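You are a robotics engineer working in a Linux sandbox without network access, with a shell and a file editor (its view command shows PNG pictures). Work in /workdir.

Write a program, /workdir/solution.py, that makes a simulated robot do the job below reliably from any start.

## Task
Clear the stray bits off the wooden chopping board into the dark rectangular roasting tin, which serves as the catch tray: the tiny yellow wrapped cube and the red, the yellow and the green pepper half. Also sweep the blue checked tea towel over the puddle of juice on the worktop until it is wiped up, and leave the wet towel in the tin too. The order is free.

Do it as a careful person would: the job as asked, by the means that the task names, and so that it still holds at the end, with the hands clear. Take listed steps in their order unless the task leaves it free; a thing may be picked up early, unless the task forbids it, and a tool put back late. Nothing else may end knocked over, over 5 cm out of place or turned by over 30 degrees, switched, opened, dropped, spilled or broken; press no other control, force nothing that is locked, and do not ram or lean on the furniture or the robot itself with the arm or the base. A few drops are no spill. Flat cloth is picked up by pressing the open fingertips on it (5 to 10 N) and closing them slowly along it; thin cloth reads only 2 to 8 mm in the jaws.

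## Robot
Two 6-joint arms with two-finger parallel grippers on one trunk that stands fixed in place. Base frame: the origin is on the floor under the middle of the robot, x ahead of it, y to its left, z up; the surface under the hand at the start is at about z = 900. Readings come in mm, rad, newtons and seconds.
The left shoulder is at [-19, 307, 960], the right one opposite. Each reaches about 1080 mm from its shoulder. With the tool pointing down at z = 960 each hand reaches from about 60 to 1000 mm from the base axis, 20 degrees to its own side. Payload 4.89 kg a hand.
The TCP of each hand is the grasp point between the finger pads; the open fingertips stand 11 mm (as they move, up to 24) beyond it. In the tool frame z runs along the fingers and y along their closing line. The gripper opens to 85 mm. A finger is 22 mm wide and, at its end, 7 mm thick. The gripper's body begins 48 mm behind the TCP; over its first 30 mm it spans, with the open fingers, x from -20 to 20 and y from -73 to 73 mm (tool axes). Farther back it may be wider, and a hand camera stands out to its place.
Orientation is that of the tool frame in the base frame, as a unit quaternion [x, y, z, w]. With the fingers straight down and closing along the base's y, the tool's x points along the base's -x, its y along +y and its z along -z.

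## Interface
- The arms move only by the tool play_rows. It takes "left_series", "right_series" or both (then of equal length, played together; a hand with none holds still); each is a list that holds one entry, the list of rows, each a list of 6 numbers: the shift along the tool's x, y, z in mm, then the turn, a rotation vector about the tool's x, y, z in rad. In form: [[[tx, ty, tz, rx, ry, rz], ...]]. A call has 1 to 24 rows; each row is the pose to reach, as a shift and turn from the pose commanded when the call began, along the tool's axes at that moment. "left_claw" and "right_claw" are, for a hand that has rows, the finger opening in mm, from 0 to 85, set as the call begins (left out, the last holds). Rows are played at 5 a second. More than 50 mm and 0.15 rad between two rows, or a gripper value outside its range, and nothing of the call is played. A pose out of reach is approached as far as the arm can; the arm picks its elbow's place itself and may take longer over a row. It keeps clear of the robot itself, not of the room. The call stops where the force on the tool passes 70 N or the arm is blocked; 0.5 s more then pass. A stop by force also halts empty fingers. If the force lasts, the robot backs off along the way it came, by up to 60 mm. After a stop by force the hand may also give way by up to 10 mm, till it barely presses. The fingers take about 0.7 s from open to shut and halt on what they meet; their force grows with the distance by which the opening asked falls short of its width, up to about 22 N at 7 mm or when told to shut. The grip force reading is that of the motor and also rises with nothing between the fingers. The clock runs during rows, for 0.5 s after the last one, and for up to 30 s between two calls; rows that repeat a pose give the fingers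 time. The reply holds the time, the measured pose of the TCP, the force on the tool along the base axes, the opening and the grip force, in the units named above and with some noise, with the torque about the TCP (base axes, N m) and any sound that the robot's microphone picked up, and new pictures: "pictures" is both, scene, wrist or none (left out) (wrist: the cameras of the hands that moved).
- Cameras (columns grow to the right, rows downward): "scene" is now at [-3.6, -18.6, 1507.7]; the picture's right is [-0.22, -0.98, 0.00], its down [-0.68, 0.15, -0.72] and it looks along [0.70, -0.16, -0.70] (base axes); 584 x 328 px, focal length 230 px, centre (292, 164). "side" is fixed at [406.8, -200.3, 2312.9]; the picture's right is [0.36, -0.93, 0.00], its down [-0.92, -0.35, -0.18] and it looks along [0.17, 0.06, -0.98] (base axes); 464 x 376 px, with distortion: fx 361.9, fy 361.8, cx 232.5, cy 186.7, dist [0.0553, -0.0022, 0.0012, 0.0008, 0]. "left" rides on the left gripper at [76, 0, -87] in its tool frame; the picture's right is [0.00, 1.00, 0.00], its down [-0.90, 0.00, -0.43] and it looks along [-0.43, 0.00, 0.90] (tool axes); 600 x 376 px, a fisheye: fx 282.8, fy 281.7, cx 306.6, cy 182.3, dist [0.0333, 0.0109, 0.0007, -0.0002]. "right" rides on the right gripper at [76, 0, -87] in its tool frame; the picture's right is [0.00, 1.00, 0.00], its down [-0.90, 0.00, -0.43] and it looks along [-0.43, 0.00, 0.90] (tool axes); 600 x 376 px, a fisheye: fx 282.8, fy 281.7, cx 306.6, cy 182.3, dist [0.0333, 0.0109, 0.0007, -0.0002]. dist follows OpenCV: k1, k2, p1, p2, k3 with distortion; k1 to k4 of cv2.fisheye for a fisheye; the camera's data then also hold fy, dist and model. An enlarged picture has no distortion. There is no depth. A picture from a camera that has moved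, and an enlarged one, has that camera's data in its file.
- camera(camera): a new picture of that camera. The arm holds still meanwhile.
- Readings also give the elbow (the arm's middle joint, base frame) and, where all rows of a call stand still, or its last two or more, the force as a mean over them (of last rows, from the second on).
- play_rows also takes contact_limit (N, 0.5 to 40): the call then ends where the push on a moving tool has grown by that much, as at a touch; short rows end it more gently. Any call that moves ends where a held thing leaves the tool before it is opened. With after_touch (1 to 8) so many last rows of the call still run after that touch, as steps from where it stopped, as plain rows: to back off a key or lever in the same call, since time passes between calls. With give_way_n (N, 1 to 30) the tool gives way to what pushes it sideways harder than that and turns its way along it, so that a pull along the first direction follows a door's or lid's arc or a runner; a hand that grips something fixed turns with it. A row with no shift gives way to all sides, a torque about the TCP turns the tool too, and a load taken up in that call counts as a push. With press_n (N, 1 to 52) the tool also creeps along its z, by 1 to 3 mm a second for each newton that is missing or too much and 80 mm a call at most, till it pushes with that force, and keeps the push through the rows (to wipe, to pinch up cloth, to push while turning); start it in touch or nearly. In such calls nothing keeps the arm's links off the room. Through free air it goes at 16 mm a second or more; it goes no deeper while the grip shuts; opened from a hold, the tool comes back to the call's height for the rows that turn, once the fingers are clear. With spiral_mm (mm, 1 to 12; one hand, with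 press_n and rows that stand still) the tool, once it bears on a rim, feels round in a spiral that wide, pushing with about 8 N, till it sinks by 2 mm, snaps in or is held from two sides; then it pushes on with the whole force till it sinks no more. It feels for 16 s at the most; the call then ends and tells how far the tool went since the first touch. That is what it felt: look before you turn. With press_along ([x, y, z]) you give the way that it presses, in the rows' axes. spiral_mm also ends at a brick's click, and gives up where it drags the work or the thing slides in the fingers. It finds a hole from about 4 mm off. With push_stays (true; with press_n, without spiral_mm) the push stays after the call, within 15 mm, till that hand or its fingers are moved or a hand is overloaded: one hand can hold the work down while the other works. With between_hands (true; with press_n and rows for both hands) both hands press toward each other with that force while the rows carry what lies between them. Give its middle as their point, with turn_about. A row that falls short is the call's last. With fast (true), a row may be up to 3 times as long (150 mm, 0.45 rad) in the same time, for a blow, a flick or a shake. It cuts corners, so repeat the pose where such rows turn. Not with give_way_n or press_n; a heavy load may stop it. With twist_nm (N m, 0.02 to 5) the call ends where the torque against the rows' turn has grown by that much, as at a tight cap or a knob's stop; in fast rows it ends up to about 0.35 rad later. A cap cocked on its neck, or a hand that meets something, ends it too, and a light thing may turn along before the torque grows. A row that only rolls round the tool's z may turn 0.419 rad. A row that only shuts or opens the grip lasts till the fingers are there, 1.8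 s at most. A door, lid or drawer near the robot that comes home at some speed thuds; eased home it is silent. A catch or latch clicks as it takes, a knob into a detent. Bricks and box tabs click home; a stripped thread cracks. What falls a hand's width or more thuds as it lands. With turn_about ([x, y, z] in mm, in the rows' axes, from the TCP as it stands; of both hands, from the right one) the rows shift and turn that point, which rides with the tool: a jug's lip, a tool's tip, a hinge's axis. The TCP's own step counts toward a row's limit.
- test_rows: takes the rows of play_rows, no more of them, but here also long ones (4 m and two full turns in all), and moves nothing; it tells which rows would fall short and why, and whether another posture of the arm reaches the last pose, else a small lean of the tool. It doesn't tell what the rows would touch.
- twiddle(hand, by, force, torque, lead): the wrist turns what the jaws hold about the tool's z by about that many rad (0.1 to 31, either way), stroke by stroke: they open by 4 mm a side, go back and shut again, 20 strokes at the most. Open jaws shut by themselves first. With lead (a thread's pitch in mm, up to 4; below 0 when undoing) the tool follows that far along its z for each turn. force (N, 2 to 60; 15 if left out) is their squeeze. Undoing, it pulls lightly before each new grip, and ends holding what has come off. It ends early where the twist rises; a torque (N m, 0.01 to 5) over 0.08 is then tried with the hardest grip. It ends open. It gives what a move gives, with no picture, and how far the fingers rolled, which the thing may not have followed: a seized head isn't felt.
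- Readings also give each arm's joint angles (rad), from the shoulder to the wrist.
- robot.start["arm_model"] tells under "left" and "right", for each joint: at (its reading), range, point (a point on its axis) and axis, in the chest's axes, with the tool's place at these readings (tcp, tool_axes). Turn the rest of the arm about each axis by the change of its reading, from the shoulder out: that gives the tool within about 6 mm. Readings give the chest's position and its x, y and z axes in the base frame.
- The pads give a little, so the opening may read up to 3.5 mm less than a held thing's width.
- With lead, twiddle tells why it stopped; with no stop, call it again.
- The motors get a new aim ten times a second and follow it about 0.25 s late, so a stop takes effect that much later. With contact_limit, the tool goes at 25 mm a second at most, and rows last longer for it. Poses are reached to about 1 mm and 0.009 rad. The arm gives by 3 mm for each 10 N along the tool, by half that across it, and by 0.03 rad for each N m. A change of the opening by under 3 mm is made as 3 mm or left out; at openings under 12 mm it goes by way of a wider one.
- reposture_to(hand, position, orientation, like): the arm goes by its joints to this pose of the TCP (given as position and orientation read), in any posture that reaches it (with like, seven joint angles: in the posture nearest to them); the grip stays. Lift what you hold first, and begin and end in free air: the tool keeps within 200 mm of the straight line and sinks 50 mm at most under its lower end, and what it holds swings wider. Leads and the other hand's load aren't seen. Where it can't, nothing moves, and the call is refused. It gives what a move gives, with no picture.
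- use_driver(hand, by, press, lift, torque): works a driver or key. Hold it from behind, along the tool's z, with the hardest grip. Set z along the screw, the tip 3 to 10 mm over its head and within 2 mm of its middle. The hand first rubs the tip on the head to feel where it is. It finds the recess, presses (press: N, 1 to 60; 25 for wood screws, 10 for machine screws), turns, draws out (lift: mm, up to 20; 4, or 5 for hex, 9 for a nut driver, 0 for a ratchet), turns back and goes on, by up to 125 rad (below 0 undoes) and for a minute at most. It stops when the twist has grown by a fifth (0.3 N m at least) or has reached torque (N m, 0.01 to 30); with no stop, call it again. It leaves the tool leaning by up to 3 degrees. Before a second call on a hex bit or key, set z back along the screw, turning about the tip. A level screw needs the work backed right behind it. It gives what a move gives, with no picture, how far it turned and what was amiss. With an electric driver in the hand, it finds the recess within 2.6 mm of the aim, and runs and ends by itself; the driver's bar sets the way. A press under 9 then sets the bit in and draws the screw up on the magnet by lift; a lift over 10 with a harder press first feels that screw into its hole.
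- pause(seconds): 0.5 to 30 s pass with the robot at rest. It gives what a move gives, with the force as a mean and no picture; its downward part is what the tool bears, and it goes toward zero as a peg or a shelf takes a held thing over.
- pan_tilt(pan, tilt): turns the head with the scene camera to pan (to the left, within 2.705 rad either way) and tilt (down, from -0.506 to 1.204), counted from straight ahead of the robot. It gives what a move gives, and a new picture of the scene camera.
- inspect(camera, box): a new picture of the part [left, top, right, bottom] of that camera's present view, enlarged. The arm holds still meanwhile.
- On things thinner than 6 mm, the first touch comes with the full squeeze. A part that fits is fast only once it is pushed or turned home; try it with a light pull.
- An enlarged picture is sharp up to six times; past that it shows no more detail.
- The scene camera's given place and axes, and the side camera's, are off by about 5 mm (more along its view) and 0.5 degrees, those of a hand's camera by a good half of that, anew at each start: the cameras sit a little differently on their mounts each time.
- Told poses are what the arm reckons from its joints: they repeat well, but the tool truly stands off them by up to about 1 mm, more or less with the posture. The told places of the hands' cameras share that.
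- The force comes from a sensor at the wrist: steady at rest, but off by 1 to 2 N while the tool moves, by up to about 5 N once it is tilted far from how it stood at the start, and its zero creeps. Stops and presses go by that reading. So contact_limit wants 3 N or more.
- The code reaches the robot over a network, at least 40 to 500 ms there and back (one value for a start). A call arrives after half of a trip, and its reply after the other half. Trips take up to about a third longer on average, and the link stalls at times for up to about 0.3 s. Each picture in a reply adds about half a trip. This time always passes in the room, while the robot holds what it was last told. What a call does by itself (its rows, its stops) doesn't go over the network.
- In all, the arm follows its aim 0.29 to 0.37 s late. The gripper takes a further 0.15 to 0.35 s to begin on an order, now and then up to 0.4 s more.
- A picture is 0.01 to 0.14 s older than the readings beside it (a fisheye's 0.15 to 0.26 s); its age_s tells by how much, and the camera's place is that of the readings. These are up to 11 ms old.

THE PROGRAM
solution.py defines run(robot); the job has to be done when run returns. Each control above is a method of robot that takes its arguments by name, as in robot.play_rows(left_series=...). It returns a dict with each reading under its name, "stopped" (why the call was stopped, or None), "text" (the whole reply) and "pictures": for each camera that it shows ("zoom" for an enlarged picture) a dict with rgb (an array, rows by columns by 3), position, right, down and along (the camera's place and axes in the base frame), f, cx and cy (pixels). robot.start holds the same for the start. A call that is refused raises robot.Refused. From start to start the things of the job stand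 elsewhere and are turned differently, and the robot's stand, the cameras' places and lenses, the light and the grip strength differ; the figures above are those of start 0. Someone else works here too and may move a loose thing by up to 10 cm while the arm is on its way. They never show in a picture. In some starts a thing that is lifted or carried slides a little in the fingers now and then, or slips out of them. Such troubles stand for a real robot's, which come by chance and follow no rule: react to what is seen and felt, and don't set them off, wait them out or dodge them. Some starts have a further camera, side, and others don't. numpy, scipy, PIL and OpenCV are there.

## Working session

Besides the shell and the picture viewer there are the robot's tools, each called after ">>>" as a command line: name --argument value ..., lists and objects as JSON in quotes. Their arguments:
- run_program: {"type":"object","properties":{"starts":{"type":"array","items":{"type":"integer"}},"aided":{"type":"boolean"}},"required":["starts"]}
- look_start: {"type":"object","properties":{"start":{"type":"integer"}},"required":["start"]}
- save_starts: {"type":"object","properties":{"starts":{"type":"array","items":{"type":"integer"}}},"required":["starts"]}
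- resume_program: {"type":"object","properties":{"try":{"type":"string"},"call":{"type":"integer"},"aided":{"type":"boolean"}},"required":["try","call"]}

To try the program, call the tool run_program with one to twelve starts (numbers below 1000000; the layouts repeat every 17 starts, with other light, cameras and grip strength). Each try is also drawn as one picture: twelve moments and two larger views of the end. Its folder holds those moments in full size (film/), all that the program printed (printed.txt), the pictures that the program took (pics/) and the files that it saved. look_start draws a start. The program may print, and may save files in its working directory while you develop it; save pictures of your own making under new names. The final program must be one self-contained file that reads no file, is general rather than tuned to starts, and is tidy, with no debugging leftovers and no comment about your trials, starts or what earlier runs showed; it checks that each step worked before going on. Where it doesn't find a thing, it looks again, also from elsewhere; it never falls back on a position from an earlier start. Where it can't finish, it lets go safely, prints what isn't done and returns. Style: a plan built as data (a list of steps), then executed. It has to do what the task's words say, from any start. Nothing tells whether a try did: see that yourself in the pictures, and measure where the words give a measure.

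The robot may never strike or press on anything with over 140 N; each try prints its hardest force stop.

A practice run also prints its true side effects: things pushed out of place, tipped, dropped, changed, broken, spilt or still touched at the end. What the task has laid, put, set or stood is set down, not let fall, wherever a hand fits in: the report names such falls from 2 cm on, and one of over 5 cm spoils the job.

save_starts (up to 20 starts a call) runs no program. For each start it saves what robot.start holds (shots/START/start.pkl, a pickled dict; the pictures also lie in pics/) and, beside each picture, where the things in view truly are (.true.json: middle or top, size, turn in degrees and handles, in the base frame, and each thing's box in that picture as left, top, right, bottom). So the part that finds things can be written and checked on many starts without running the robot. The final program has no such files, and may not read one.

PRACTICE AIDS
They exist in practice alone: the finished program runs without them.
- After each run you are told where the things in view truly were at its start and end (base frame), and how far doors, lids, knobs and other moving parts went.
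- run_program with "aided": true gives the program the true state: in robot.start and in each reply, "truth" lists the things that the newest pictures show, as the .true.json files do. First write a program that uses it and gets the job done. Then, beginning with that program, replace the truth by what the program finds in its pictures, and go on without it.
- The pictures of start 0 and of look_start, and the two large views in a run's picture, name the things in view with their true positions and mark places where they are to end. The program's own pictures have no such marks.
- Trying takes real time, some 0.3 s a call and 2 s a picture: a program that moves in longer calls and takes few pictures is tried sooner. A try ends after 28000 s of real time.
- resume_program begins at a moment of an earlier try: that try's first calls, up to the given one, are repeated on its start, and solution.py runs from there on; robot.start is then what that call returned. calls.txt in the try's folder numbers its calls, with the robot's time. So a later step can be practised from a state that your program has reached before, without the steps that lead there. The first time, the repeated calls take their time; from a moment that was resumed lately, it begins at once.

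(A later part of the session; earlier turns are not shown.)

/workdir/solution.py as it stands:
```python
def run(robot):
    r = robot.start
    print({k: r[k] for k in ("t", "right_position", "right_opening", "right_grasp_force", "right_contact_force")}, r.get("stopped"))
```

>>> resume_program --try "028_start98" --call 30

```text
start 98: the program ran to its end; ended at 53 s after 0 calls; force stops 0; side effects: stock cube broken; stock cube is still touched; picture: runs/030_start98/film.png
truly, at the start (base frame, mm): green pepper half middle [817.0, -395.0, 936.0], turned -148.0 degrees; roasting tin middle [413.0, -293.0, 932.0], turned 87.0 degrees; red pepper half middle [687.0, -377.0, 934.0], turned -96.0 degrees; yellow pepper half middle [752.0, -281.0, 933.0], turned 91.0 degrees; stock cube middle [658.0, -467.0, 923.0], turned -22.0 degrees; tea towel middle [740.0, -782.0, 903.0], its own corners [[903.0, -902.0, 901.0], [901.0, -897.0, 903.0], [894.0, -898.0, 904.0], [890.0, -897.0, 906.0]], 26% lying open; spring onion middle [430.0, 48.0, 904.0], turned -90.0 degrees; spring onion middle [502.0, 97.0, 904.0], turned -90.0 degrees; spring onion middle [475.0, 164.0, 905.0], turned -90.0 degrees
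truly, at the end (base frame, mm): green pepper half middle [817.0, -395.0, 936.0], turned -148.0 degrees; roasting tin middle [413.0, -293.0, 932.0], turned 87.0 degrees; red pepper half middle [687.0, -377.0, 934.0], turned -96.0 degrees; yellow pepper half middle [752.0, -281.0, 933.0], turned 91.0 degrees; stock cube middle [658.0, -467.0, 924.0], turned -21.0 degrees; tea towel middle [740.0, -782.0, 903.0], its own corners [[903.0, -902.0, 901.0], [901.0, -897.0, 903.0], [894.0, -898.0, 904.0], [890.0, -897.0, 906.0]], 26% lying open; chopping board middle [748.0, -400.0, 909.0], turned -78.0 degrees; oil bowl middle [767.0, -544.0, 937.0], turned -90.0 degrees; wrapped cucumber middle [926.0, -509.0, 937.0], turned -158.0 degrees; yam middle [946.0, -330.0, 943.0], turned -95.0 degrees; lemon juice bottle middle [891.0, -224.0, 946.0], turned -79.0 degrees; sea bream middle [762.0, -152.0, 920.0]; serving platter middle [1001.0, -346.0, 910.0], turned -85.0 degrees; bottle cap middle [942.0, -213.0, 951.0], turned -79.0 degrees; plantain middle [1036.0, -358.0, 937.0], turned -85.0 degrees; top sea bream middle [837.0, -124.0, 928.0]
{'t': 52.7, 'right_position': [658.3, -467.3, 945.2], 'right_opening': 19.0, 'right_grasp_force': 16.3, 'right_contact_force': [-0.3, -0.2, 0.5]} None
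```

>>> resume_program --try "028_start98" --call 28

```text
start 98: the program ran to its end; ended at 51 s after 0 calls; force stops 0; side effects: stock cube broken; picture: runs/031_start98/film.png
truly, at the start (base frame, mm): green pepper half middle [817.0, -395.0, 936.0], turned -148.0 degrees; roasting tin middle [413.0, -293.0, 932.0], turned 87.0 degrees; red pepper half middle [687.0, -377.0, 934.0], turned -96.0 degrees; yellow pepper half middle [752.0, -281.0, 933.0], turned 91.0 degrees; stock cube middle [658.0, -467.0, 923.0], turned -22.0 degrees; tea towel middle [740.0, -782.0, 903.0], its own corners [[903.0, -902.0, 901.0], [901.0, -897.0, 903.0], [894.0, -898.0, 904.0], [890.0, -897.0, 906.0]], 26% lying open; spring onion middle [430.0, 48.0, 904.0], turned -90.0 degrees; spring onion middle [502.0, 97.0, 904.0], turned -90.0 degrees; spring onion middle [475.0, 164.0, 905.0], turned -90.0 degrees
truly, at the end (base frame, mm): green pepper half middle [817.0, -395.0, 936.0], turned -148.0 degrees; roasting tin middle [413.0, -293.0, 932.0], turned 87.0 degrees; red pepper half middle [687.0, -377.0, 934.0], turned -96.0 degrees; yellow pepper half middle [752.0, -281.0, 933.0], turned 91.0 degrees; stock cube middle [658.0, -468.0, 923.0], turned -21.0 degrees; tea towel middle [740.0, -782.0, 903.0], its own corners [[903.0, -902.0, 901.0], [901.0, -897.0, 903.0], [894.0, -898.0, 904.0], [890.0, -897.0, 906.0]], 26% lying open; chopping board middle [748.0, -400.0, 909.0], turned -78.0 degrees; oil bowl middle [767.0, -544.0, 937.0], turned -90.0 degrees; wrapped cucumber middle [926.0, -509.0, 937.0], turned -158.0 degrees; yam middle [946.0, -330.0, 943.0], turned -95.0 degrees; lemon juice bottle middle [891.0, -224.0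, 946.0], turned -79.0 degrees; sea bream middle [762.0, -152.0, 920.0]; serving platter middle [1001.0, -346.0, 910.0], turned -85.0 degrees; bottle cap middle [942.0, -213.0, 951.0], turned -79.0 degrees; plantain middle [1036.0, -358.0, 937.0], turned -85.0 degrees; top sea bream middle [837.0, -124.0, 928.0]
truly, parts that move: kitchen scale tare button slides from 0 (shut) to 2 (open) mm: -0 at the start, -0 to -0 on the way, -0 at the end
{'t': 50.5, 'right_position': [658.2, -467.3, 945.1], 'right_opening': 31.3, 'right_grasp_force': 0.1, 'right_contact_force': [-0.3, 0.1, 0.1]} stopped in row 1 (right hand): the held thing left the tool; the commanded pose is now the measured one
```

>>> resume_program --try "028_start98" --call 27

```text
start 98: the program ran to its end; ended at 49 s after 0 calls; force stops 0; side effects: none; picture: runs/032_start98/film.png
truly, at the start (base frame, mm): green pepper half middle [817.0, -395.0, 936.0], turned -148.0 degrees; roasting tin middle [413.0, -293.0, 932.0], turned 87.0 degrees; red pepper half middle [687.0, -377.0, 934.0], turned -96.0 degrees; yellow pepper half middle [752.0, -281.0, 933.0], turned 91.0 degrees; stock cube middle [658.0, -467.0, 923.0], turned -22.0 degrees; tea towel middle [740.0, -782.0, 903.0], its own corners [[903.0, -902.0, 901.0], [901.0, -897.0, 903.0], [894.0, -898.0, 904.0], [890.0, -897.0, 906.0]], 26% lying open; spring onion middle [430.0, 48.0, 904.0], turned -90.0 degrees; spring onion middle [502.0, 97.0, 904.0], turned -90.0 degrees; spring onion middle [475.0, 164.0, 905.0], turned -90.0 degrees
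truly, at the end (base frame, mm): green pepper half middle [817.0, -395.0, 936.0], turned -148.0 degrees; roasting tin middle [413.0, -293.0, 932.0], turned 87.0 degrees; red pepper half middle [687.0, -377.0, 934.0], turned -96.0 degrees; yellow pepper half middle [752.0, -281.0, 933.0], turned 91.0 degrees; stock cube middle [658.0, -467.0, 923.0], turned -22.0 degrees; tea towel middle [740.0, -782.0, 903.0], its own corners [[903.0, -902.0, 901.0], [901.0, -897.0, 903.0], [894.0, -898.0, 904.0], [890.0, -897.0, 906.0]], 26% lying open; chopping board middle [748.0, -400.0, 909.0], turned -78.0 degrees; oil bowl middle [767.0, -544.0, 937.0], turned -90.0 degrees; wrapped cucumber middle [926.0, -509.0, 937.0], turned -158.0 degrees; yam middle [946.0, -330.0, 943.0], turned -95.0 degrees; lemon juice bottle middle [891.0, -224.0, 946.0], turned -79.0 degrees; sea bream middle [762.0, -152.0, 920.0]; serving platter middle [1001.0, -346.0, 910.0], turned -85.0 degrees; bottle cap middle [942.0, -213.0, 951.0], turned -79.0 degrees; plantain middle [1036.0, -358.0, 937.0], turned -85.0 degrees; top sea bream middle [837.0, -124.0, 928.0]
truly, parts that move: kitchen scale tare button slides from 0 (shut) to 2 (open) mm: -0 at the start, -0 to -0 on the way, -0 at the end
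{'t': 48.6, 'right_position': [658.4, -467.5, 945.0], 'right_opening': 25.2, 'right_grasp_force': 0.1, 'right_contact_force': [-0.4, -0.2, 0.2]} None
```

```bash
cd /workdir && python - <<'E'
import glob,re
# finger closing steps in all traced tries: last readings before the lift
for f in sorted(glob.glob('runs/*/trace.txt')):
    L=open(f).read().splitlines(); cur=None; seq=[]
    for l in L:
        if l.startswith('=='): cur=l
        m=re.search(r" op ([\d.]+) g ([\d.]+) \{'claw': ([\d.]+)\}",l)
        t=re.search(r" t ([\d.]+) ",l)
        if cur and 'cube' in cur and m and float(m[3])<29: seq.append(f"{m[3]}>{m[1]}:{m[2]}N")
    if seq: print(f[5:-10],' '.join(seq[:6]))
E
```

```text
010_start40 27.5>27.2:0.0N 24.4>24.0:0.1N 21.3>22.8:8.7N
010_start41 28.2>27.9:0.0N 25.1>25.2:0.1N 22.0>23.5:2.9N 18.9>22.8:11.9N
010_start42 28.5>28.1:0.1N 25.4>25.2:0.0N 22.3>21.8:0.1N 19.2>19.2:0.1N 16.1>15.9:0.0N 13.0>13.3:0.2N
012_start13 28.2>28.5:0.0N 25.1>25.4:0.1N 22.0>23.0:3.2N 18.9>22.2:16.8N
012_start14 25.9>26.0:0.0N 22.8>23.6:2.0N 19.7>22.4:13.8N
012_start2 28.2>28.1:0.1N 25.1>25.1:0.0N 22.0>23.1:5.4N
012_start4 28.6>29.3:0.0N 25.5>25.3:0.0N 22.4>23.6:2.7N 19.3>22.4:12.7N
013_start2 28.1>28.1:0.1N 25.0>25.1:0.0N 21.9>22.1:0.0N 18.8>19.1:0.0N 15.7>15.8:0.0N 12.6>11.9:0.1N
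013_start3 28.3>28.8:0.3N 25.2>25.6:1.8N 22.1>22.7:1.0N 19.0>19.5:1.4N 15.9>16.3:1.6N 28.2>28.5:0.0N
013_start35 28.6>30.1:6.0N
013_start4 28.8>29.3:0.0N 25.7>26.0:0.0N 22.6>23.2:0.0N 19.5>19.2:0.0N 16.4>16.0:0.1N 13.3>13.1:0.1N
014_start3 28.9>31.7:6.4N 28.9>29.1:0.0N
014_start4 28.6>27.9:0.2N 25.5>25.3:0.0N 22.4>23.6:2.5N 19.3>22.4:13.0N 19.3>19.6:0.1N
014_start7 28.3>28.4:0.0N 25.2>25.2:0.0N 22.1>20.8:27.4N 27.5>27.2:0.1N 24.4>24.4:0.1N 21.3>22.0:1.4N
014_start9 28.1>31.1:8.9N 28.1>28.4:0.0N 27.2>27.2:0.0N 24.1>24.5:0.1N 21.0>23.2:5.8N 26.2>26.5:0.0N
015_start44 28.4>28.0:0.0N 25.3>25.2:0.1N 22.2>23.5:2.4N 19.1>22.8:9.8N
015_start46 28.3>28.0:0.0N 25.2>25.2:0.0N 22.1>23.1:2.9N 19.0>22.4:12.8N
015_start47 28.5>28.1:0.0N 25.4>25.2:0.1N 22.3>23.1:3.4N 19.2>22.4:15.5N
015_start48 28.7>29.2:0.0N 25.6>25.2:0.0N 22.5>23.0:3.3N 19.4>22.3:13.1N
015_start49 28.0>28.1:0.0N 24.9>25.2:0.1N 21.8>23.2:3.4N 18.7>22.0:10.9N
015_start50 28.6>29.2:0.1N 25.5>25.2:0.1N 22.4>23.1:4.1N 19.3>22.9:11.4N
015_start52 28.3>31.3:7.7N
015_start53 28.5>27.9:0.1N 25.4>25.2:0.0N 22.3>23.5:3.6N 19.2>22.5:17.6N
015_start55 26.0>26.0:0.1N 22.9>23.6:1.8N 19.8>22.4:13.6N
019_start60 28.1>31.2:9.4N
019_start61 28.0>28.0:0.1N 24.9>25.2:0.0N 21.8>23.2:3.9N 18.7>22.8:12.7N
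019_start62 27.7>27.9:0.1N 24.6>23.9:0.1N 21.5>23.1:6.6N
019_start63 27.9>28.1:0.0N 24.8>25.1:0.1N 21.7>23.2:5.1N 18.6>20.9:7.6N
023_start10 28.3>28.4:0.1N 25.2>25.2:0.1N 22.1>23.2:3.8N 19.0>22.4:19.8N
023_start13 28.1>28.5:0.1N 25.0>25.4:0.1N 21.9>23.0:4.8N 28.4>31.2:12.2N
023_start14 28.6>28.1:0.0N 25.5>25.2:0.1N 22.4>23.1:3.5N 19.3>22.4:14.9N
023_start16 27.8>28.0:0.0N 24.7>25.2:0.1N 21.6>23.2:6.9N
023_start2 28.5>28.1:0.0N 25.4>25.1:0.0N 22.3>23.8:2.7N 19.2>22.8:12.3N
023_start8 26.1>26.0:0.0N 23.0>23.1:0.1N 19.9>20.3:0.2N 16.8>17.2:0.1N 13.7>13.3:0.1N 10.6>10.4:0.0N
027_start80 27.8>27.9:0.0N 24.7>25.3:0.1N 21.6>23.2:4.4N 18.5>22.8:11.2N
```

```bash
cd /workdir
grep -n -B3 -A3 "op 20.8 g 27.4" runs/014_start7/trace.txt | cut -c1-220; echo; grep -B2 -A1 "left the tool" runs/*/trace.txt | sed 's/runs.//; s/.trace.txt//' | cut -c1-200 | head -90
```

```text
64-29 t 52.3 [636.2, -457.9, 944.9] yaw 12 F [-0.2, -0.3, 0.3] op 34.4 g 0.0 {'claw': 34.5}  
65-30 t 53.5 [636.2, -457.9, 944.9] yaw 12 F [0.0, -0.6, 0.3] op 28.4 g 0.0 {'claw': 28.3}  
66-31 t 55.1 [636.2, -457.9, 944.9] yaw 12 F [-0.1, -0.3, 0.2] op 25.2 g 0.0 {'claw': 25.2}  
67:32 t 56.8 [636.2, -457.9, 945.1] yaw 12 F [0.2, -0.5, 0.6] op 20.8 g 27.4 {'claw': 22.1}  
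68-33 t 57.8 [635.9, -457.8, 960.9] yaw 12 F [-0.3, -0.4, -0.7] op 22.4 g 0.1  stopped in row 3 (right hand): the held thing left the tool 
69-34 t 59.8 [635.9, -457.9, 961.2] yaw 12 F [-0.3, -0.4, -0.9] op 38.4 g 0.1 {'claw': 38.4}  
70-35 t 61.8 [635.8, -457.8, 1020.2] yaw 12 F [-0.5, -0.3, -0.4] op 38.4 g 0.1   

010_start40-68 t 147.9 [600.0, -186.9, 941.5] yaw 6 F [0.2, -0.2, 0.4] op 70.4 g 0.0 {'claw': 69.5}  
010_start40-69 t 149.7 [600.0, -186.9, 941.5] yaw 6 F [0.1, 0.2, 0.5] op 66.4 g 0.1 {'claw': 66.4}  
010_start40:70 t 151.7 [600.1, -187.0, 941.3] yaw 6 F [0.4, -0.2, 1.3] op 63.6 g 8.9 {'claw': 63.3} stopped in row 1 (right hand): the held thing left the tool 
010_start40-71 t 154.2 [599.9, -187.1, 1020.2] yaw 6 F [0.2, 0.1, -1.2] op 64.3 g 3.3   
--
010_start43-64 t 127.9 [683.5, -178.6, 942.0] yaw 6 F [0.5, -0.3, 0.8] op 66.4 g 0.7 {'claw': 66.4}  
010_start43-65 t 129.3 [683.6, -178.6, 942.3] yaw 6 F [0.9, -0.4, 1.6] op 64.4 g 5.5 {'claw': 63.3}  
010_start43:66 t 132.4 [683.3, -178.8, 1020.3] yaw 6 F [-0.5, -0.4, -0.3] op 65.5 g 0.1  stopped in row 8 (right hand): the held thing left the tool 
010_start43-67 t 134.2 [683.2, -178.8, 1020.3] yaw 6 F [-0.4, -0.6, -0.3] op 81.5 g 0.1 {'claw': 81.5}  
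--
012_start13-49 t 94.2 [689.7, -380.1, 942.5] yaw 18 F [0.3, -0.3, 0.8] op 63.2 g 0.1 {'claw': 63.3}  
012_start13-50 t 95.8 [689.8, -380.1, 942.7] yaw 18 F [0.1, -0.5, 1.4] op 60.8 g 1.8 {'claw': 60.2}  
012_start13:51 t 98.4 [689.6, -379.8, 941.7] yaw 18 F [0.1, -0.3, 0.8] op 58.9 g 5.2 {'claw': 57.1} stopped in row 1 (right hand): the held thing left the tool 
012_start13-52 t 100.8 [689.6, -379.7, 1019.9] yaw 18 F [0.2, -0.1, -0.6] op 58.9 g 5.2   
--
012_start14-50 t 92.8 [598.1, -208.9, 942.5] yaw 21 F [-0.6, 0.2, 0.5] op 66.5 g 0.0 {'claw': 66.1}  
012_start14-51 t 94.4 [598.1, -208.9, 942.6] yaw 21 F [-0.3, 0.4, 0.0] op 63.2 g 0.0 {'claw': 63.0}  
012_start14:52 t 96.3 [598.1, -209.0, 942.8] yaw 21 F [-0.3, 0.5, 0.9] op 62.4 g 0.1 {'claw': 59.9} stopped in row 1 (right hand): the held thing left the tool 
012_start14-53 t 97.3 [598.0, -208.8, 943.1] yaw 21 F [-0.1, 0.4, 1.8] op 58.0 g 5.3 {'claw': 56.8}  
--
013_start2-46 t 81.4 [654.2, -391.6, 944.6] yaw -15 F [0.2, -0.4, 0.7] op 38.0 g 0.0 {'claw': 37.6}  
013_start2-47 t 83.0 [654.2, -391.6, 944.6] yaw -15 F [0.1, 0.3, 0.4] op 34.6 g 0.1 {'claw': 34.5}  
013_start2:48 t 84.8 [654.2, -391.5, 944.7] yaw -15 F [-0.4, -0.1, 0.6] op 39.6 g 1.7 {'claw': 31.4} stopped in row 1 (right hand): the held thing left the tool 
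013_start2-49 t 86.5 [654.2, -391.5, 944.9] yaw -15 F [0.2, 0.0, 0.4] op 31.4 g 10.4 {'claw': 28.3}  
--
013_start3-195 t 439.7 [770.9, -292.7, 941.2] yaw 24 F [-0.1, 0.3, -0.3] op 73.3 g 0.0 {'claw': 72.6}  
013_start3-196 t 441.7 [770.9, -292.7, 941.2] yaw 24 F [-0.1, 0.1, -0.5] op 70.1 g 0.1 {'claw': 69.5}  
013_start3:197 t 444.0 [770.7, -292.9, 940.6] yaw 24 F [0.1, -0.2, 0.0] op 70.4 g 0.1 {'claw': 66.4} stopped in row 1 (right hand): the held thing left the tool 
013_start3-198 t 445.6 [770.8, -293.0, 941.4] yaw 24 F [0.4, -0.6, 1.3] op 65.9 g 5.5 {'claw': 63.3}  
--
013_start35-30 t 62.7 [612.9, -167.1, 944.2] yaw -6 F [-0.2, -0.1, -0.1] op 38.4 g 0.0 {'claw': 37.9}  
013_start35-31 t 64.6 [612.9, -167.1, 944.2] yaw -6 F [-0.5, 0.1, -0.2] op 35.2 g 0.1 {'claw': 34.8}  
013_start35:32 t 66.7 [612.8, -167.1, 944.4] yaw -6 F [-0.2, -0.2, -0.3] op 35.5 g 0.1 {'claw': 31.7} stopped in row 1 (right hand): the held thing left the tool 
013_start35-33 t 68.6 [612.7, -167.0, 944.6] yaw -6 F [-0.3, 0.2, 0.5] op 30.1 g 6.0 {'claw': 28.6}  
--
013_start4-125 t 247.9 [561.0, -345.1, 927.4] yaw 0 F [0.2, -0.3, 0.0] op 55.7 g 0.5 {'claw': 55.5}  
013_start4-126 t 249.4 [561.0, -345.2, 927.7] yaw 0 F [-0.3, -0.5, 0.8] op 54.0 g 5.7 {'claw': 52.4}  
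013_start4:127 t 251.6 [559.8, -344.8, 1009.7] yaw 0 F [-0.2, -0.6, -0.5] op 51.1 g 0.1  stopped in row 8 (right hand): the held thing left the tool 
013_start4-128 t 253.6 [560.1, -344.9, 1009.3] yaw 0 F [0.0, -0.5, -0.7] op 67.3 g 0.0 {'claw': 67.1}  
--
013_start4-174 t 354.0 [554.9, -251.9, 933.7] yaw 6 F [-0.8, 0.2, 1.9] op 73.5 g 1.4 {'claw': 72.6}  
013_start4-175 t 355.7 [555.0, -251.5, 934.6] yaw 6 F [-2.1, 2.2, 6.4] op 69.9 g 9.0 {'claw': 69.5}  
013_start4:176 t 356.9 [555.1, -252.7, 934.8] yaw 6 F [0.2, -0.8, 0.7] op 69.5 g 0.1  stopped in row 1 (right hand): the held thing left the tool 
013_start4-177 t 358.8 [555.2, -252.6, 934.8] yaw 6 F [0.3, -0.2, -0.3] op 85.1 g 0.0 {'claw': 85.0}  
--
013_start4-207 t 424.8 [768.6, -294.5, 940.8] yaw 24 F [-0.1, -0.6, 0.2] op 72.8 g 0.0 {'claw': 72.6}  
013_start4-208 t 426.5 [768.6, -294.5, 940.8] yaw 24 F [0.1, -0.4, 0.5] op 69.9 g 0.0 {'claw': 69.5}  
013_start4:209 t 428.6 [768.7, -294.6, 940.1] yaw 24 F [-0.2, -0.6, 0.3] op 70.9 g 0.1 {'claw': 66.4} stopped in row 1 (right hand): the held thing left the tool 
013_start4-210 t 430.8 [768.6, -294.8, 940.6] yaw 24 F [-0.3, -0.6, 2.6] op 65.9 g 7.0 {'claw': 63.3}  
--
014_start4-92 camera {'camera': 'scene'}
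014_start4-   # find_tin -> Rect([401.0, -261.0], 90) 
014_start4:93 t 192.0 [434.5, -341.6, 934.3] yaw 1 F [-0.1, -0.5, 0.6] op 60.8 g 3.1 {'contact': 4} stopped in row 14 (right hand): the held thing left the tool 
014_start4-94 t 194.2 [434.5, -341.6, 934.3] yaw 1 F [0.0, -0.5, 0.2] op 77.1 g 0.0 {'claw': 76.8}  
--
014_start4-191 t 406.5 [544.3, -279.0, 928.5] yaw 0 F [0.0, -1.4, 1.2] op 40.5 g 0.0 {'claw': 40.2}  
014_start4-192 t 408.2 [544.4, -279.0, 928.8] yaw 0 F [0.2, -1.0, 1.9] op 38.8 g 5.5 {'claw': 37.1}  
014_start4:193 t 410.4 [568.1, -278.2, 955.9] yaw 0 F [-0.4, -1.3, 0.8] op 35.9 g 0.0  stopped in row 8 (right hand): the held thing left the tool 
014_start4-194 t 412.8 [567.6, -278.3, 1021.4] yaw 0 F [0.2, -1.0, 0.6] op 35.9 g 0.1   
--
014_start7-31 t 55.1 [636.2, -457.9, 944.9] yaw 12 F [-0.1, -0.3, 0.2] op 25.2 g 0.0 {'claw': 25.2}  
014_start7-32 t 56.8 [636.2, -457.9, 945.1] yaw 12 F [0.2, -0.5, 0.6] op 20.8 g 27.4 {'claw': 22.1}  
014_start7:33 t 57.8 [635.9, -457.8, 960.9] yaw 12 F [-0.3, -0.4, -0.7] op 22.4 g 0.1  stopped in row 3 (right hand): the held thing left the tool 
014_start7-34 t 59.8 [635.9, -457.9, 961.2] yaw 12 F [-0.3, -0.4, -0.9] op 38.4 g 0.1 {'claw': 38.4}  
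--
014_start7-160 t 310.8 [766.9, -295.4, 940.9] yaw 24 F [0.1, -0.2, 0.4] op 73.2 g 0.0 {'claw': 72.6}  
014_start7-161 t 312.5 [766.9, -295.4, 940.9] yaw 24 F [-0.2, -0.2, 0.5] op 70.0 g 0.1 {'claw': 69.5}  
014_start7:162 t 314.3 [767.0, -295.6, 940.6] yaw 24 F [0.1, -0.2, -0.3] op 67.2 g 2.1 {'claw': 66.4} stopped in row 1 (right hand): the held thing left the tool 
014_start7-163 t 316.5 [767.0, -295.8, 940.4] yaw 24 F [-0.5, -0.6, 0.9] op 65.6 g 6.6 {'claw': 63.3}  
--
014_start9-47 t 106.6 [555.8, -296.4, 930.1] yaw 9 F [1.9, 0.9, 0.7] op 24.5 g 0.1 {'claw': 24.1}  
014_start9-48 t 108.5 [555.8, -296.4, 930.2] yaw 9 F [1.7, 0.7, 0.9] op 23.2 g 5.8 {'claw': 21.0}  
014_start9:49 t 111.0 [579.5, -294.9, 956.7] yaw 9 F [2.1, 0.4, 0.0] op 20.3 g 0.1  stopped in row 8 (right hand): the held thing left the tool 
014_start9-50 t 113.5 [579.6, -295.2, 1021.1] yaw 9 F [1.6, 0.6, -0.9] op 20.3 g 0.0   
--
014_start9-120 t 278.5 [689.4, -178.1, 942.1] yaw 3 F [0.2, 0.1, 0.1] op 66.8 g 0.1 {'claw': 66.4}  
014_start9-121 t 280.5 [689.5, -178.0, 942.8] yaw 3 F [0.4, 0.1, 0.3] op 62.8 g 20.5 {'claw': 63.3}  
014_start9:122 t 281.5 [689.2, -178.1, 945.3] yaw 3 F [0.0, 0.3, -0.7] op 64.8 g 2.3  stopped in row 1 (right hand): the held thing left the tool 
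014_start9-123 t 283.2 [689.2, -178.1, 945.0] yaw 3 F [0.0, 0.4, -0.2] op 63.5 g 8.1 {'claw': 60.2}  
--
014_start9-157 t 364.5 [769.7, -294.1, 940.1] yaw 24 F [0.6, 0.1, 0.5] op 72.7 g 0.1 {'claw': 72.6}  
014_start9-158 t 366.4 [769.7, -294.1, 940.1] yaw 24 F [0.5, 0.3, 0.7] op 70.0 g 0.1 {'claw': 69.5}  
014_start9:159 t 368.6 [769.7, -294.3, 940.5] yaw 24 F [0.4, 0.1, 0.7] op 72.7 g 2.0 {'claw': 66.4} stopped in row 1 (right hand): the held thing left the tool 
014_start9-160 t 370.3 [769.7, -294.4, 941.1] yaw 24 F [0.3, 0.1, 1.8] op 66.4 g 5.8 {'claw': 63.3}  
--
015_start45-70 t 145.5 [677.0, -178.1, 941.1] yaw 0 F [0.0, 0.4, 0.4] op 69.0 g 0.0 {'claw': 69.5}  
015_start45-71 t 147.2 [676.9, -178.1, 941.1] yaw 0 F [-0.1, 0.5, 0.4] op 66.3 g 0.0 {'claw': 66.4}  
015_start45:72 t 149.2 [676.9, -178.0, 941.2] yaw 0 F [0.2, 0.0, 0.7] op 65.5 g 4.9 {'claw': 63.3} stopped in row 1 (right hand): the held thing left the tool 
015_start45:73 t 151.1 [677.2, -178.3, 1007.0] yaw 0 F [0.2, 0.4, 0.2] op 63.6 g 0.0  stopped in row 7 (right hand): the held thing left the tool 
015_start45-74 t 152.7 [677.2, -178.3, 1007.4] yaw 0 F [0.2, 0.6, -0.2] op 79.6 g 0.1 {'claw': 79.6}  
```

```bash
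cd /workdir && python - <<'E'
import glob,re,numpy as np
# final grip force per bit in traced tries
R={}
for f in sorted(glob.glob('runs/01[59]*/trace.txt')+glob.glob('runs/02*/trace.txt')):
    cur=None; prev=None
    for l in open(f):
        if l.startswith('=='): cur=l[3:].strip()
        m=re.search(r" op ([\d.]+) g ([\d.]+) (\{'claw': ([\d.]+)\})?",l)
        if m and cur.startswith('put'):
            if prev and prev[3] and not m[3] and float(prev[2])>1: R.setdefault(cur,[]).append((float(prev[2]),float(m[2]),float(prev[1])-float(prev[4])))
            prev=m
for k,v in R.items():
    v=np.array(v); print(k,len(v),'grip',np.percentile(v[:,0],[0,25,50,75,100]),'after lift',np.percentile(v[:,1],[0,25,50,75,100]))
E
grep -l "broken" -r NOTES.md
```

```text
put the yellow cube in the tin 25 grip [ 4.8  7.7 11.2 13.1 19.8] after lift [ 0.1  8.  11.5 13.3 19.9]
put the red pepper half in the tin 25 grip [ 4.8  6.   7.8  9.2 19.8] after lift [ 0.1  5.7  7.3  9.2 15.1]
put the yellow pepper half in the tin 24 grip [ 4.6   5.75  8.3  10.   12.2 ] after lift [ 0.     5.5    8.1    9.075 11.9  ]
put the green pepper half in the tin 25 grip [ 6.   6.6  7.6  8.2 19.9] after lift [ 0.   5.9  6.8  7.7 11.4]
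NOTES.md
```

```bash
cd /workdir && cat > dev/grip1.py <<'E'
def run(robot):
    def show(r, tag=""):
        return f"{r['t']:.1f}:{r['right_opening']}/{r['right_grasp_force']}" + ("!" if r.get("stopped") else "")
    def claw(w, rows=1, dz=0.0):
        return robot.play_rows(right_series=[[[0, 0, dz, 0, 0, 0]] * rows], right_claw=w)
    r = robot.test_rows(right_series=[[[0, 0, 0, 0, 0, 0]]])
    print(list(r), r["text"][:300])
    poll = (lambda: robot.test_rows(right_series=[[[0, 0, 0, 0, 0, 0]]])) if "right_opening" in r else (lambda: robot.inspect(camera="right", box=[0, 0, 40, 40]))
    sign = 1
    for target in (21.9, 21.9, 19.0):
        sign = -sign
        r = claw(target, dz=0.6 * sign); out = [show(r)]; t0 = r["t"]
        while r["t"] < t0 + 1.2 and len(out) < 26:
            r = poll(); out.append(show(r))
        print(target, *out)
        claw(32, 2); print(" back", show(claw(25.0)))
E
cp dev/grip1.py solution.py
```

```text
(no output)
```

>>> resume_program --try "028_start98" --call 27

```text
start 98: the program crashed; ended at 51 s after 3 calls; force stops 0; side effects: stock cube broken; picture: runs/033_start98/film.png
truly, at the start (base frame, mm): green pepper half middle [817.0, -395.0, 936.0], turned -148.0 degrees; roasting tin middle [413.0, -293.0, 932.0], turned 87.0 degrees; red pepper half middle [687.0, -377.0, 934.0], turned -96.0 degrees; yellow pepper half middle [752.0, -281.0, 933.0], turned 91.0 degrees; stock cube middle [658.0, -467.0, 923.0], turned -22.0 degrees; tea towel middle [740.0, -782.0, 903.0], its own corners [[903.0, -902.0, 901.0], [901.0, -897.0, 903.0], [894.0, -898.0, 904.0], [890.0, -897.0, 906.0]], 26% lying open; spring onion middle [430.0, 48.0, 904.0], turned -90.0 degrees; spring onion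 middle [502.0, 97.0, 904.0], turned -90.0 degrees; spring onion middle [475.0, 164.0, 905.0], turned -90.0 degrees
truly, at the end (base frame, mm): green pepper half middle [817.0, -395.0, 936.0], turned -148.0 degrees; roasting tin middle [413.0, -293.0, 932.0], turned 87.0 degrees; red pepper half middle [687.0, -377.0, 934.0], turned -96.0 degrees; yellow pepper half middle [752.0, -281.0, 933.0], turned 91.0 degrees; stock cube middle [658.0, -468.0, 923.0], turned -21.0 degrees; tea towel middle [740.0, -782.0, 903.0], its own corners [[903.0, -902.0, 901.0], [901.0, -897.0, 903.0], [894.0, -898.0, 904.0], [890.0, -897.0, 906.0]], 26% lying open; chopping board middle [748.0, -400.0, 909.0], turned -78.0 degrees; oil bowl middle [767.0, -544.0, 937.0], turned -90.0 degrees; wrapped cucumber middle [926.0, -509.0, 937.0], turned -158.0 degrees; yam middle [946.0, -330.0, 943.0], turned -95.0 degrees; lemon juice bottle middle [891.0, -224.0, 946.0], turned -79.0 degrees; sea bream middle [762.0, -152.0, 920.0]; serving platter middle [1001.0, -346.0, 910.0], turned -85.0 degrees; bottle cap middle [942.0, -213.0, 951.0], turned -79.0 degrees; plantain middle [1036.0, -358.0, 937.0], turned -85.0 degrees; top sea bream middle [837.0, -124.0, 928.0]
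['stopped', 'text', 'every row is in reach', 'pictures'] every row is in reach
Traceback (most recent call last):
  File "solution.py", line 14, in run
    r = poll(); out.append(show(r))
                           ~~~~^^^
  File "solution.py", line 3, in show
    return f"{r['t']:.1f}:{r['right_opening']}/{r['right_grasp_force']}" + ("!" if r.get("stopped") else "")
              ~^^^^^
KeyError: 't'
```

```bash
cd /workdir && cat > dev/grip1.py <<'E'
def run(robot):
    def show(r):
        return f"{r['t'] - t0:.1f}:{r['right_opening']}/{r['right_grasp_force']}" + ("!" if r.get("stopped") else "")
    def claw(w, rows=1, dz=0.0):
        return robot.play_rows(right_series=[[[0, 0, dz, 0, 0, 0]] * rows], right_claw=w)
    sign, t0 = 1, robot.start["t"]
    for before, target in ((None, 21.9), (25, 21.9), (26.6, 23.5), (26.1, 23), (25.6, 22.5), (25, 21), (25, 20), (25, 19), (25, 18), (30, 21.9), (30, 20), (30, 19), (46, 21.9), (46, 20), (46, 19)):
        if before:
            claw(max(before + 7, 32)); t0 = claw(before)["t"]
        sign = -sign
        out = [show(claw(target, dz=0.6 * sign))]
        out += [show(robot.pause(seconds=0.5)) for _ in range(5)]
        print(before, target, *out)
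E
cp dev/grip1.py solution.py
```

```text
(no output)
```

>>> resume_program --try "028_start98" --call 27

```text
start 98: the program ran to its end; ended at 189 s after 118 calls; force stops 0; side effects: stock cube broken; picture: runs/034_start98/film.png
truly, at the start (base frame, mm): green pepper half middle [817.0, -395.0, 936.0], turned -148.0 degrees; roasting tin middle [413.0, -293.0, 932.0], turned 87.0 degrees; red pepper half middle [687.0, -377.0, 934.0], turned -96.0 degrees; yellow pepper half middle [752.0, -281.0, 933.0], turned 91.0 degrees; stock cube middle [658.0, -467.0, 923.0], turned -22.0 degrees; tea towel middle [740.0, -782.0, 903.0], its own corners [[903.0, -902.0, 901.0], [901.0, -897.0, 903.0], [894.0, -898.0, 904.0], [890.0, -897.0, 906.0]], 26% lying open; spring onion middle [430.0, 48.0, 904.0], turned -90.0 degrees; spring onion middle [502.0, 97.0, 904.0], turned -90.0 degrees; spring onion middle [475.0, 164.0, 905.0], turned -90.0 degrees
truly, at the end (base frame, mm): green pepper half middle [817.0, -395.0, 936.0], turned -148.0 degrees; roasting tin middle [413.0, -293.0, 932.0], turned 87.0 degrees; red pepper half middle [687.0, -377.0, 934.0], turned -96.0 degrees; yellow pepper half middle [752.0, -281.0, 933.0], turned 91.0 degrees; stock cube middle [658.0, -468.0, 923.0], turned -21.0 degrees; tea towel middle [740.0, -782.0, 903.0], its own corners [[903.0, -902.0, 901.0], [901.0, -897.0, 903.0], [894.0, -898.0, 904.0], [890.0, -897.0, 906.0]], 26% lying open; chopping board middle [748.0, -400.0, 909.0], turned -78.0 degrees; oil bowl middle [767.0, -544.0, 937.0], turned -90.0 degrees; wrapped cucumber middle [926.0, -509.0, 937.0], turned -158.0 degrees; yam middle [946.0, -330.0, 943.0], turned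 -95.0 degrees; lemon juice bottle middle [891.0, -224.0, 946.0], turned -79.0 degrees; sea bream middle [762.0, -152.0, 920.0]; serving platter middle [1001.0, -346.0, 910.0], turned -85.0 degrees; bottle cap middle [942.0, -213.0, 951.0], turned -79.0 degrees; plantain middle [1036.0, -358.0, 937.0], turned -85.0 degrees; top sea bream middle [837.0, -124.0, 928.0]
None 21.9 1.5:31.3/0.1 2.6:22.1/0.1 3.7:22.1/0.1 4.8:22.1/0.0 5.8:22.1/0.1 6.9:22.1/0.1
25 21.9 1.5:22.1/0.2 2.6:22.1/0.1 3.7:22.1/0.2 4.8:22.1/0.0 5.8:22.1/0.0 6.9:22.1/0.1
26.6 23.5 1.5:24.1/0.0 2.6:24.1/0.1 3.7:24.1/0.1 4.7:24.1/0.1 5.8:24.1/0.0 6.9:24.1/0.0
26.1 23 1.5:22.8/0.1 2.6:22.8/0.0 3.7:22.8/0.1 4.7:22.8/0.0 5.8:22.8/0.0 6.9:22.8/0.1
25.6 22.5 1.6:22.8/0.1 2.7:22.8/0.0 3.8:22.8/0.1 4.8:22.8/0.0 5.9:22.8/0.0 7.0:22.8/0.0
25 21 1.6:20.7/0.1 2.7:20.7/0.1 3.7:20.7/0.0 4.8:20.7/0.1 5.9:20.7/0.1 7.0:20.7/0.0
25 20 1.3:20.1/1.3 2.4:20.1/0.6 3.5:20.1/1.1 4.5:20.1/0.6 5.6:20.1/1.2 6.7:20.1/0.5
25 19 1.4:20.1/2.3 2.4:20.1/2.9 3.5:20.1/2.8 4.6:20.1/2.9 5.7:20.1/2.4 6.7:20.1/2.4
25 18 1.3:19.7/6.2 2.4:19.7/6.2 3.4:19.7/6.7 4.5:19.7/6.0 5.6:19.7/5.5 6.6:19.7/6.1
30 21.9 1.3:22.1/0.0 2.4:22.1/0.0 3.5:22.1/0.1 4.5:22.1/0.2 5.6:22.1/0.1 6.7:22.1/0.0
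30 20 1.3:20.4/1.0 2.4:20.4/0.9 3.5:20.4/0.7 4.6:20.4/1.2 5.6:20.4/0.6 6.7:20.4/0.6
30 19 1.9:27.5/0.1! 3.0:19.0/0.0 4.0:19.0/0.0 5.1:19.0/0.1 6.2:19.0/0.0 7.3:19.0/0.1
46 21.9 1.3:22.4/0.0 2.4:22.4/0.0 3.5:22.4/0.1 4.6:22.4/0.1 5.7:22.4/0.0 6.7:22.4/0.1
46 20 1.5:20.4/0.1 2.6:20.4/0.1 3.7:20.4/0.1 4.7:20.4/0.1 5.8:20.4/0.0 6.9:20.4/0.1
46 19 1.5:19.0/0.2 2.6:19.0/0.1 3.7:19.0/0.1 4.8:19.0/0.2 5.8:19.0/0.0 6.9:19.0/0.0
```

```bash
cd /workdir
cat > dev/grip2.py <<'E'
import numpy as np
PLAN = [(t, b) for t in (19.0, 19.8, 20.4) for b in (25.2, 26, 27, 28, 29, 30, 32, 34, 38, 46) for _ in range(2)]
def run(robot):
    def claw(w):
        return robot.play_rows(right_series=[[[0, 0, 0, 0, 0, 0]]], right_claw=float(w))
    rng = np.random.default_rng(0); last = None
    for k, (target, before) in enumerate(PLAN):
        if k:
            t0 = claw(before + rng.uniform(0, 0.8))["t"]
        else:
            t0 = robot.start["t"]
        r = claw(target)
        if target != last:
            print(f"\n{target}:", end=""); last = target
        print(f" {before}>{r['right_opening']}/{r['right_grasp_force']}" + ("!" if r.get("stopped") else ""), end="")
        if r["right_opening"] < 21.3 and r["right_grasp_force"] < 8:
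            print(" crushed"); return
E
cp dev/grip2.py solution.py
```

```text
(no output)
```

>>> resume_program --try "028_start98" --call 27

```text
start 98: the program ran to its end; ended at 211 s after 119 calls; force stops 0; side effects: stock cube is still touched; picture: runs/035_start98/film.png
truly, at the start (base frame, mm): green pepper half middle [817.0, -395.0, 936.0], turned -148.0 degrees; roasting tin middle [413.0, -293.0, 932.0], turned 87.0 degrees; red pepper half middle [687.0, -377.0, 934.0], turned -96.0 degrees; yellow pepper half middle [752.0, -281.0, 933.0], turned 91.0 degrees; stock cube middle [658.0, -467.0, 923.0], turned -22.0 degrees; tea towel middle [740.0, -782.0, 903.0], its own corners [[903.0, -902.0, 901.0], [901.0, -897.0, 903.0], [894.0, -898.0, 904.0], [890.0, -897.0, 906.0]], 26% lying open; spring onion middle [430.0, 48.0, 904.0], turned -90.0 degrees; spring onion middle [502.0, 97.0, 904.0], turned -90.0 degrees; spring onion middle [475.0, 164.0, 905.0], turned -90.0 degrees
truly, at the end (base frame, mm): green pepper half middle [817.0, -395.0, 936.0], turned -148.0 degrees; roasting tin middle [413.0, -293.0, 932.0], turned 87.0 degrees; red pepper half middle [687.0, -377.0, 934.0], turned -96.0 degrees; yellow pepper half middle [752.0, -281.0, 933.0], turned 91.0 degrees; stock cube middle [656.0, -467.0, 923.0], turned -21.0 degrees; tea towel middle [740.0, -782.0, 903.0], its own corners [[903.0, -902.0, 901.0], [901.0, -897.0, 903.0], [894.0, -898.0, 904.0], [890.0, -897.0, 906.0]], 26% lying open; chopping board middle [748.0, -400.0, 909.0], turned -78.0 degrees; oil bowl middle [767.0, -544.0, 937.0], turned -90.0 degrees; wrapped cucumber middle [926.0, -509.0, 937.0], turned -157.0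 degrees; yam middle [946.0, -330.0, 943.0], turned -95.0 degrees; lemon juice bottle middle [891.0, -224.0, 946.0], turned -79.0 degrees; sea bream middle [762.0, -152.0, 920.0]; serving platter middle [1001.0, -346.0, 910.0], turned -85.0 degrees; bottle cap middle [942.0, -213.0, 951.0], turned -79.0 degrees; plantain middle [1036.0, -358.0, 937.0], turned -85.0 degrees; top sea bream middle [837.0, -124.0, 928.0]

19.0: 25.2>22.4/15.8 25.2>22.4/14.0 26>22.4/13.3 26>22.4/13.2 27>22.4/13.2 27>22.4/13.1 28>22.4/12.9 28>22.4/12.6 29>22.4/13.4 29>22.4/13.5 30>22.4/13.6 30>22.4/13.5 32>22.4/13.0 32>22.4/13.4 34>22.4/13.0 34>22.4/12.5 38>22.4/13.4 38>22.4/13.5 46>22.4/12.9 46>22.4/13.0
19.8: 25.2>22.4/11.6 25.2>22.4/12.0 26>22.4/11.7 26>22.4/11.6 27>22.4/11.7 27>22.4/11.9 28>22.4/11.9 28>22.4/12.3 29>22.4/12.1 29>22.4/11.8 30>22.4/12.2 30>22.4/11.9 32>22.4/11.7 32>22.4/11.9 34>22.4/11.6 34>22.4/11.6 38>22.4/11.7 38>22.4/12.0 46>22.4/11.8 46>22.4/11.7
20.4: 25.2>22.4/10.8 25.2>22.8/9.4 26>22.8/8.5 26>22.8/8.5 27>22.8/8.5 27>22.8/8.7 28>22.8/8.4 28>22.8/8.6 29>22.8/8.0 29>22.8/8.7 30>22.8/8.8 30>22.8/9.1 32>22.8/8.9 32>22.8/8.2 34>22.8/8.0 34>22.8/8.0 38>22.8/8.7 38>22.8/8.8 46>22.8/8.4 46>22.8/8.5
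```

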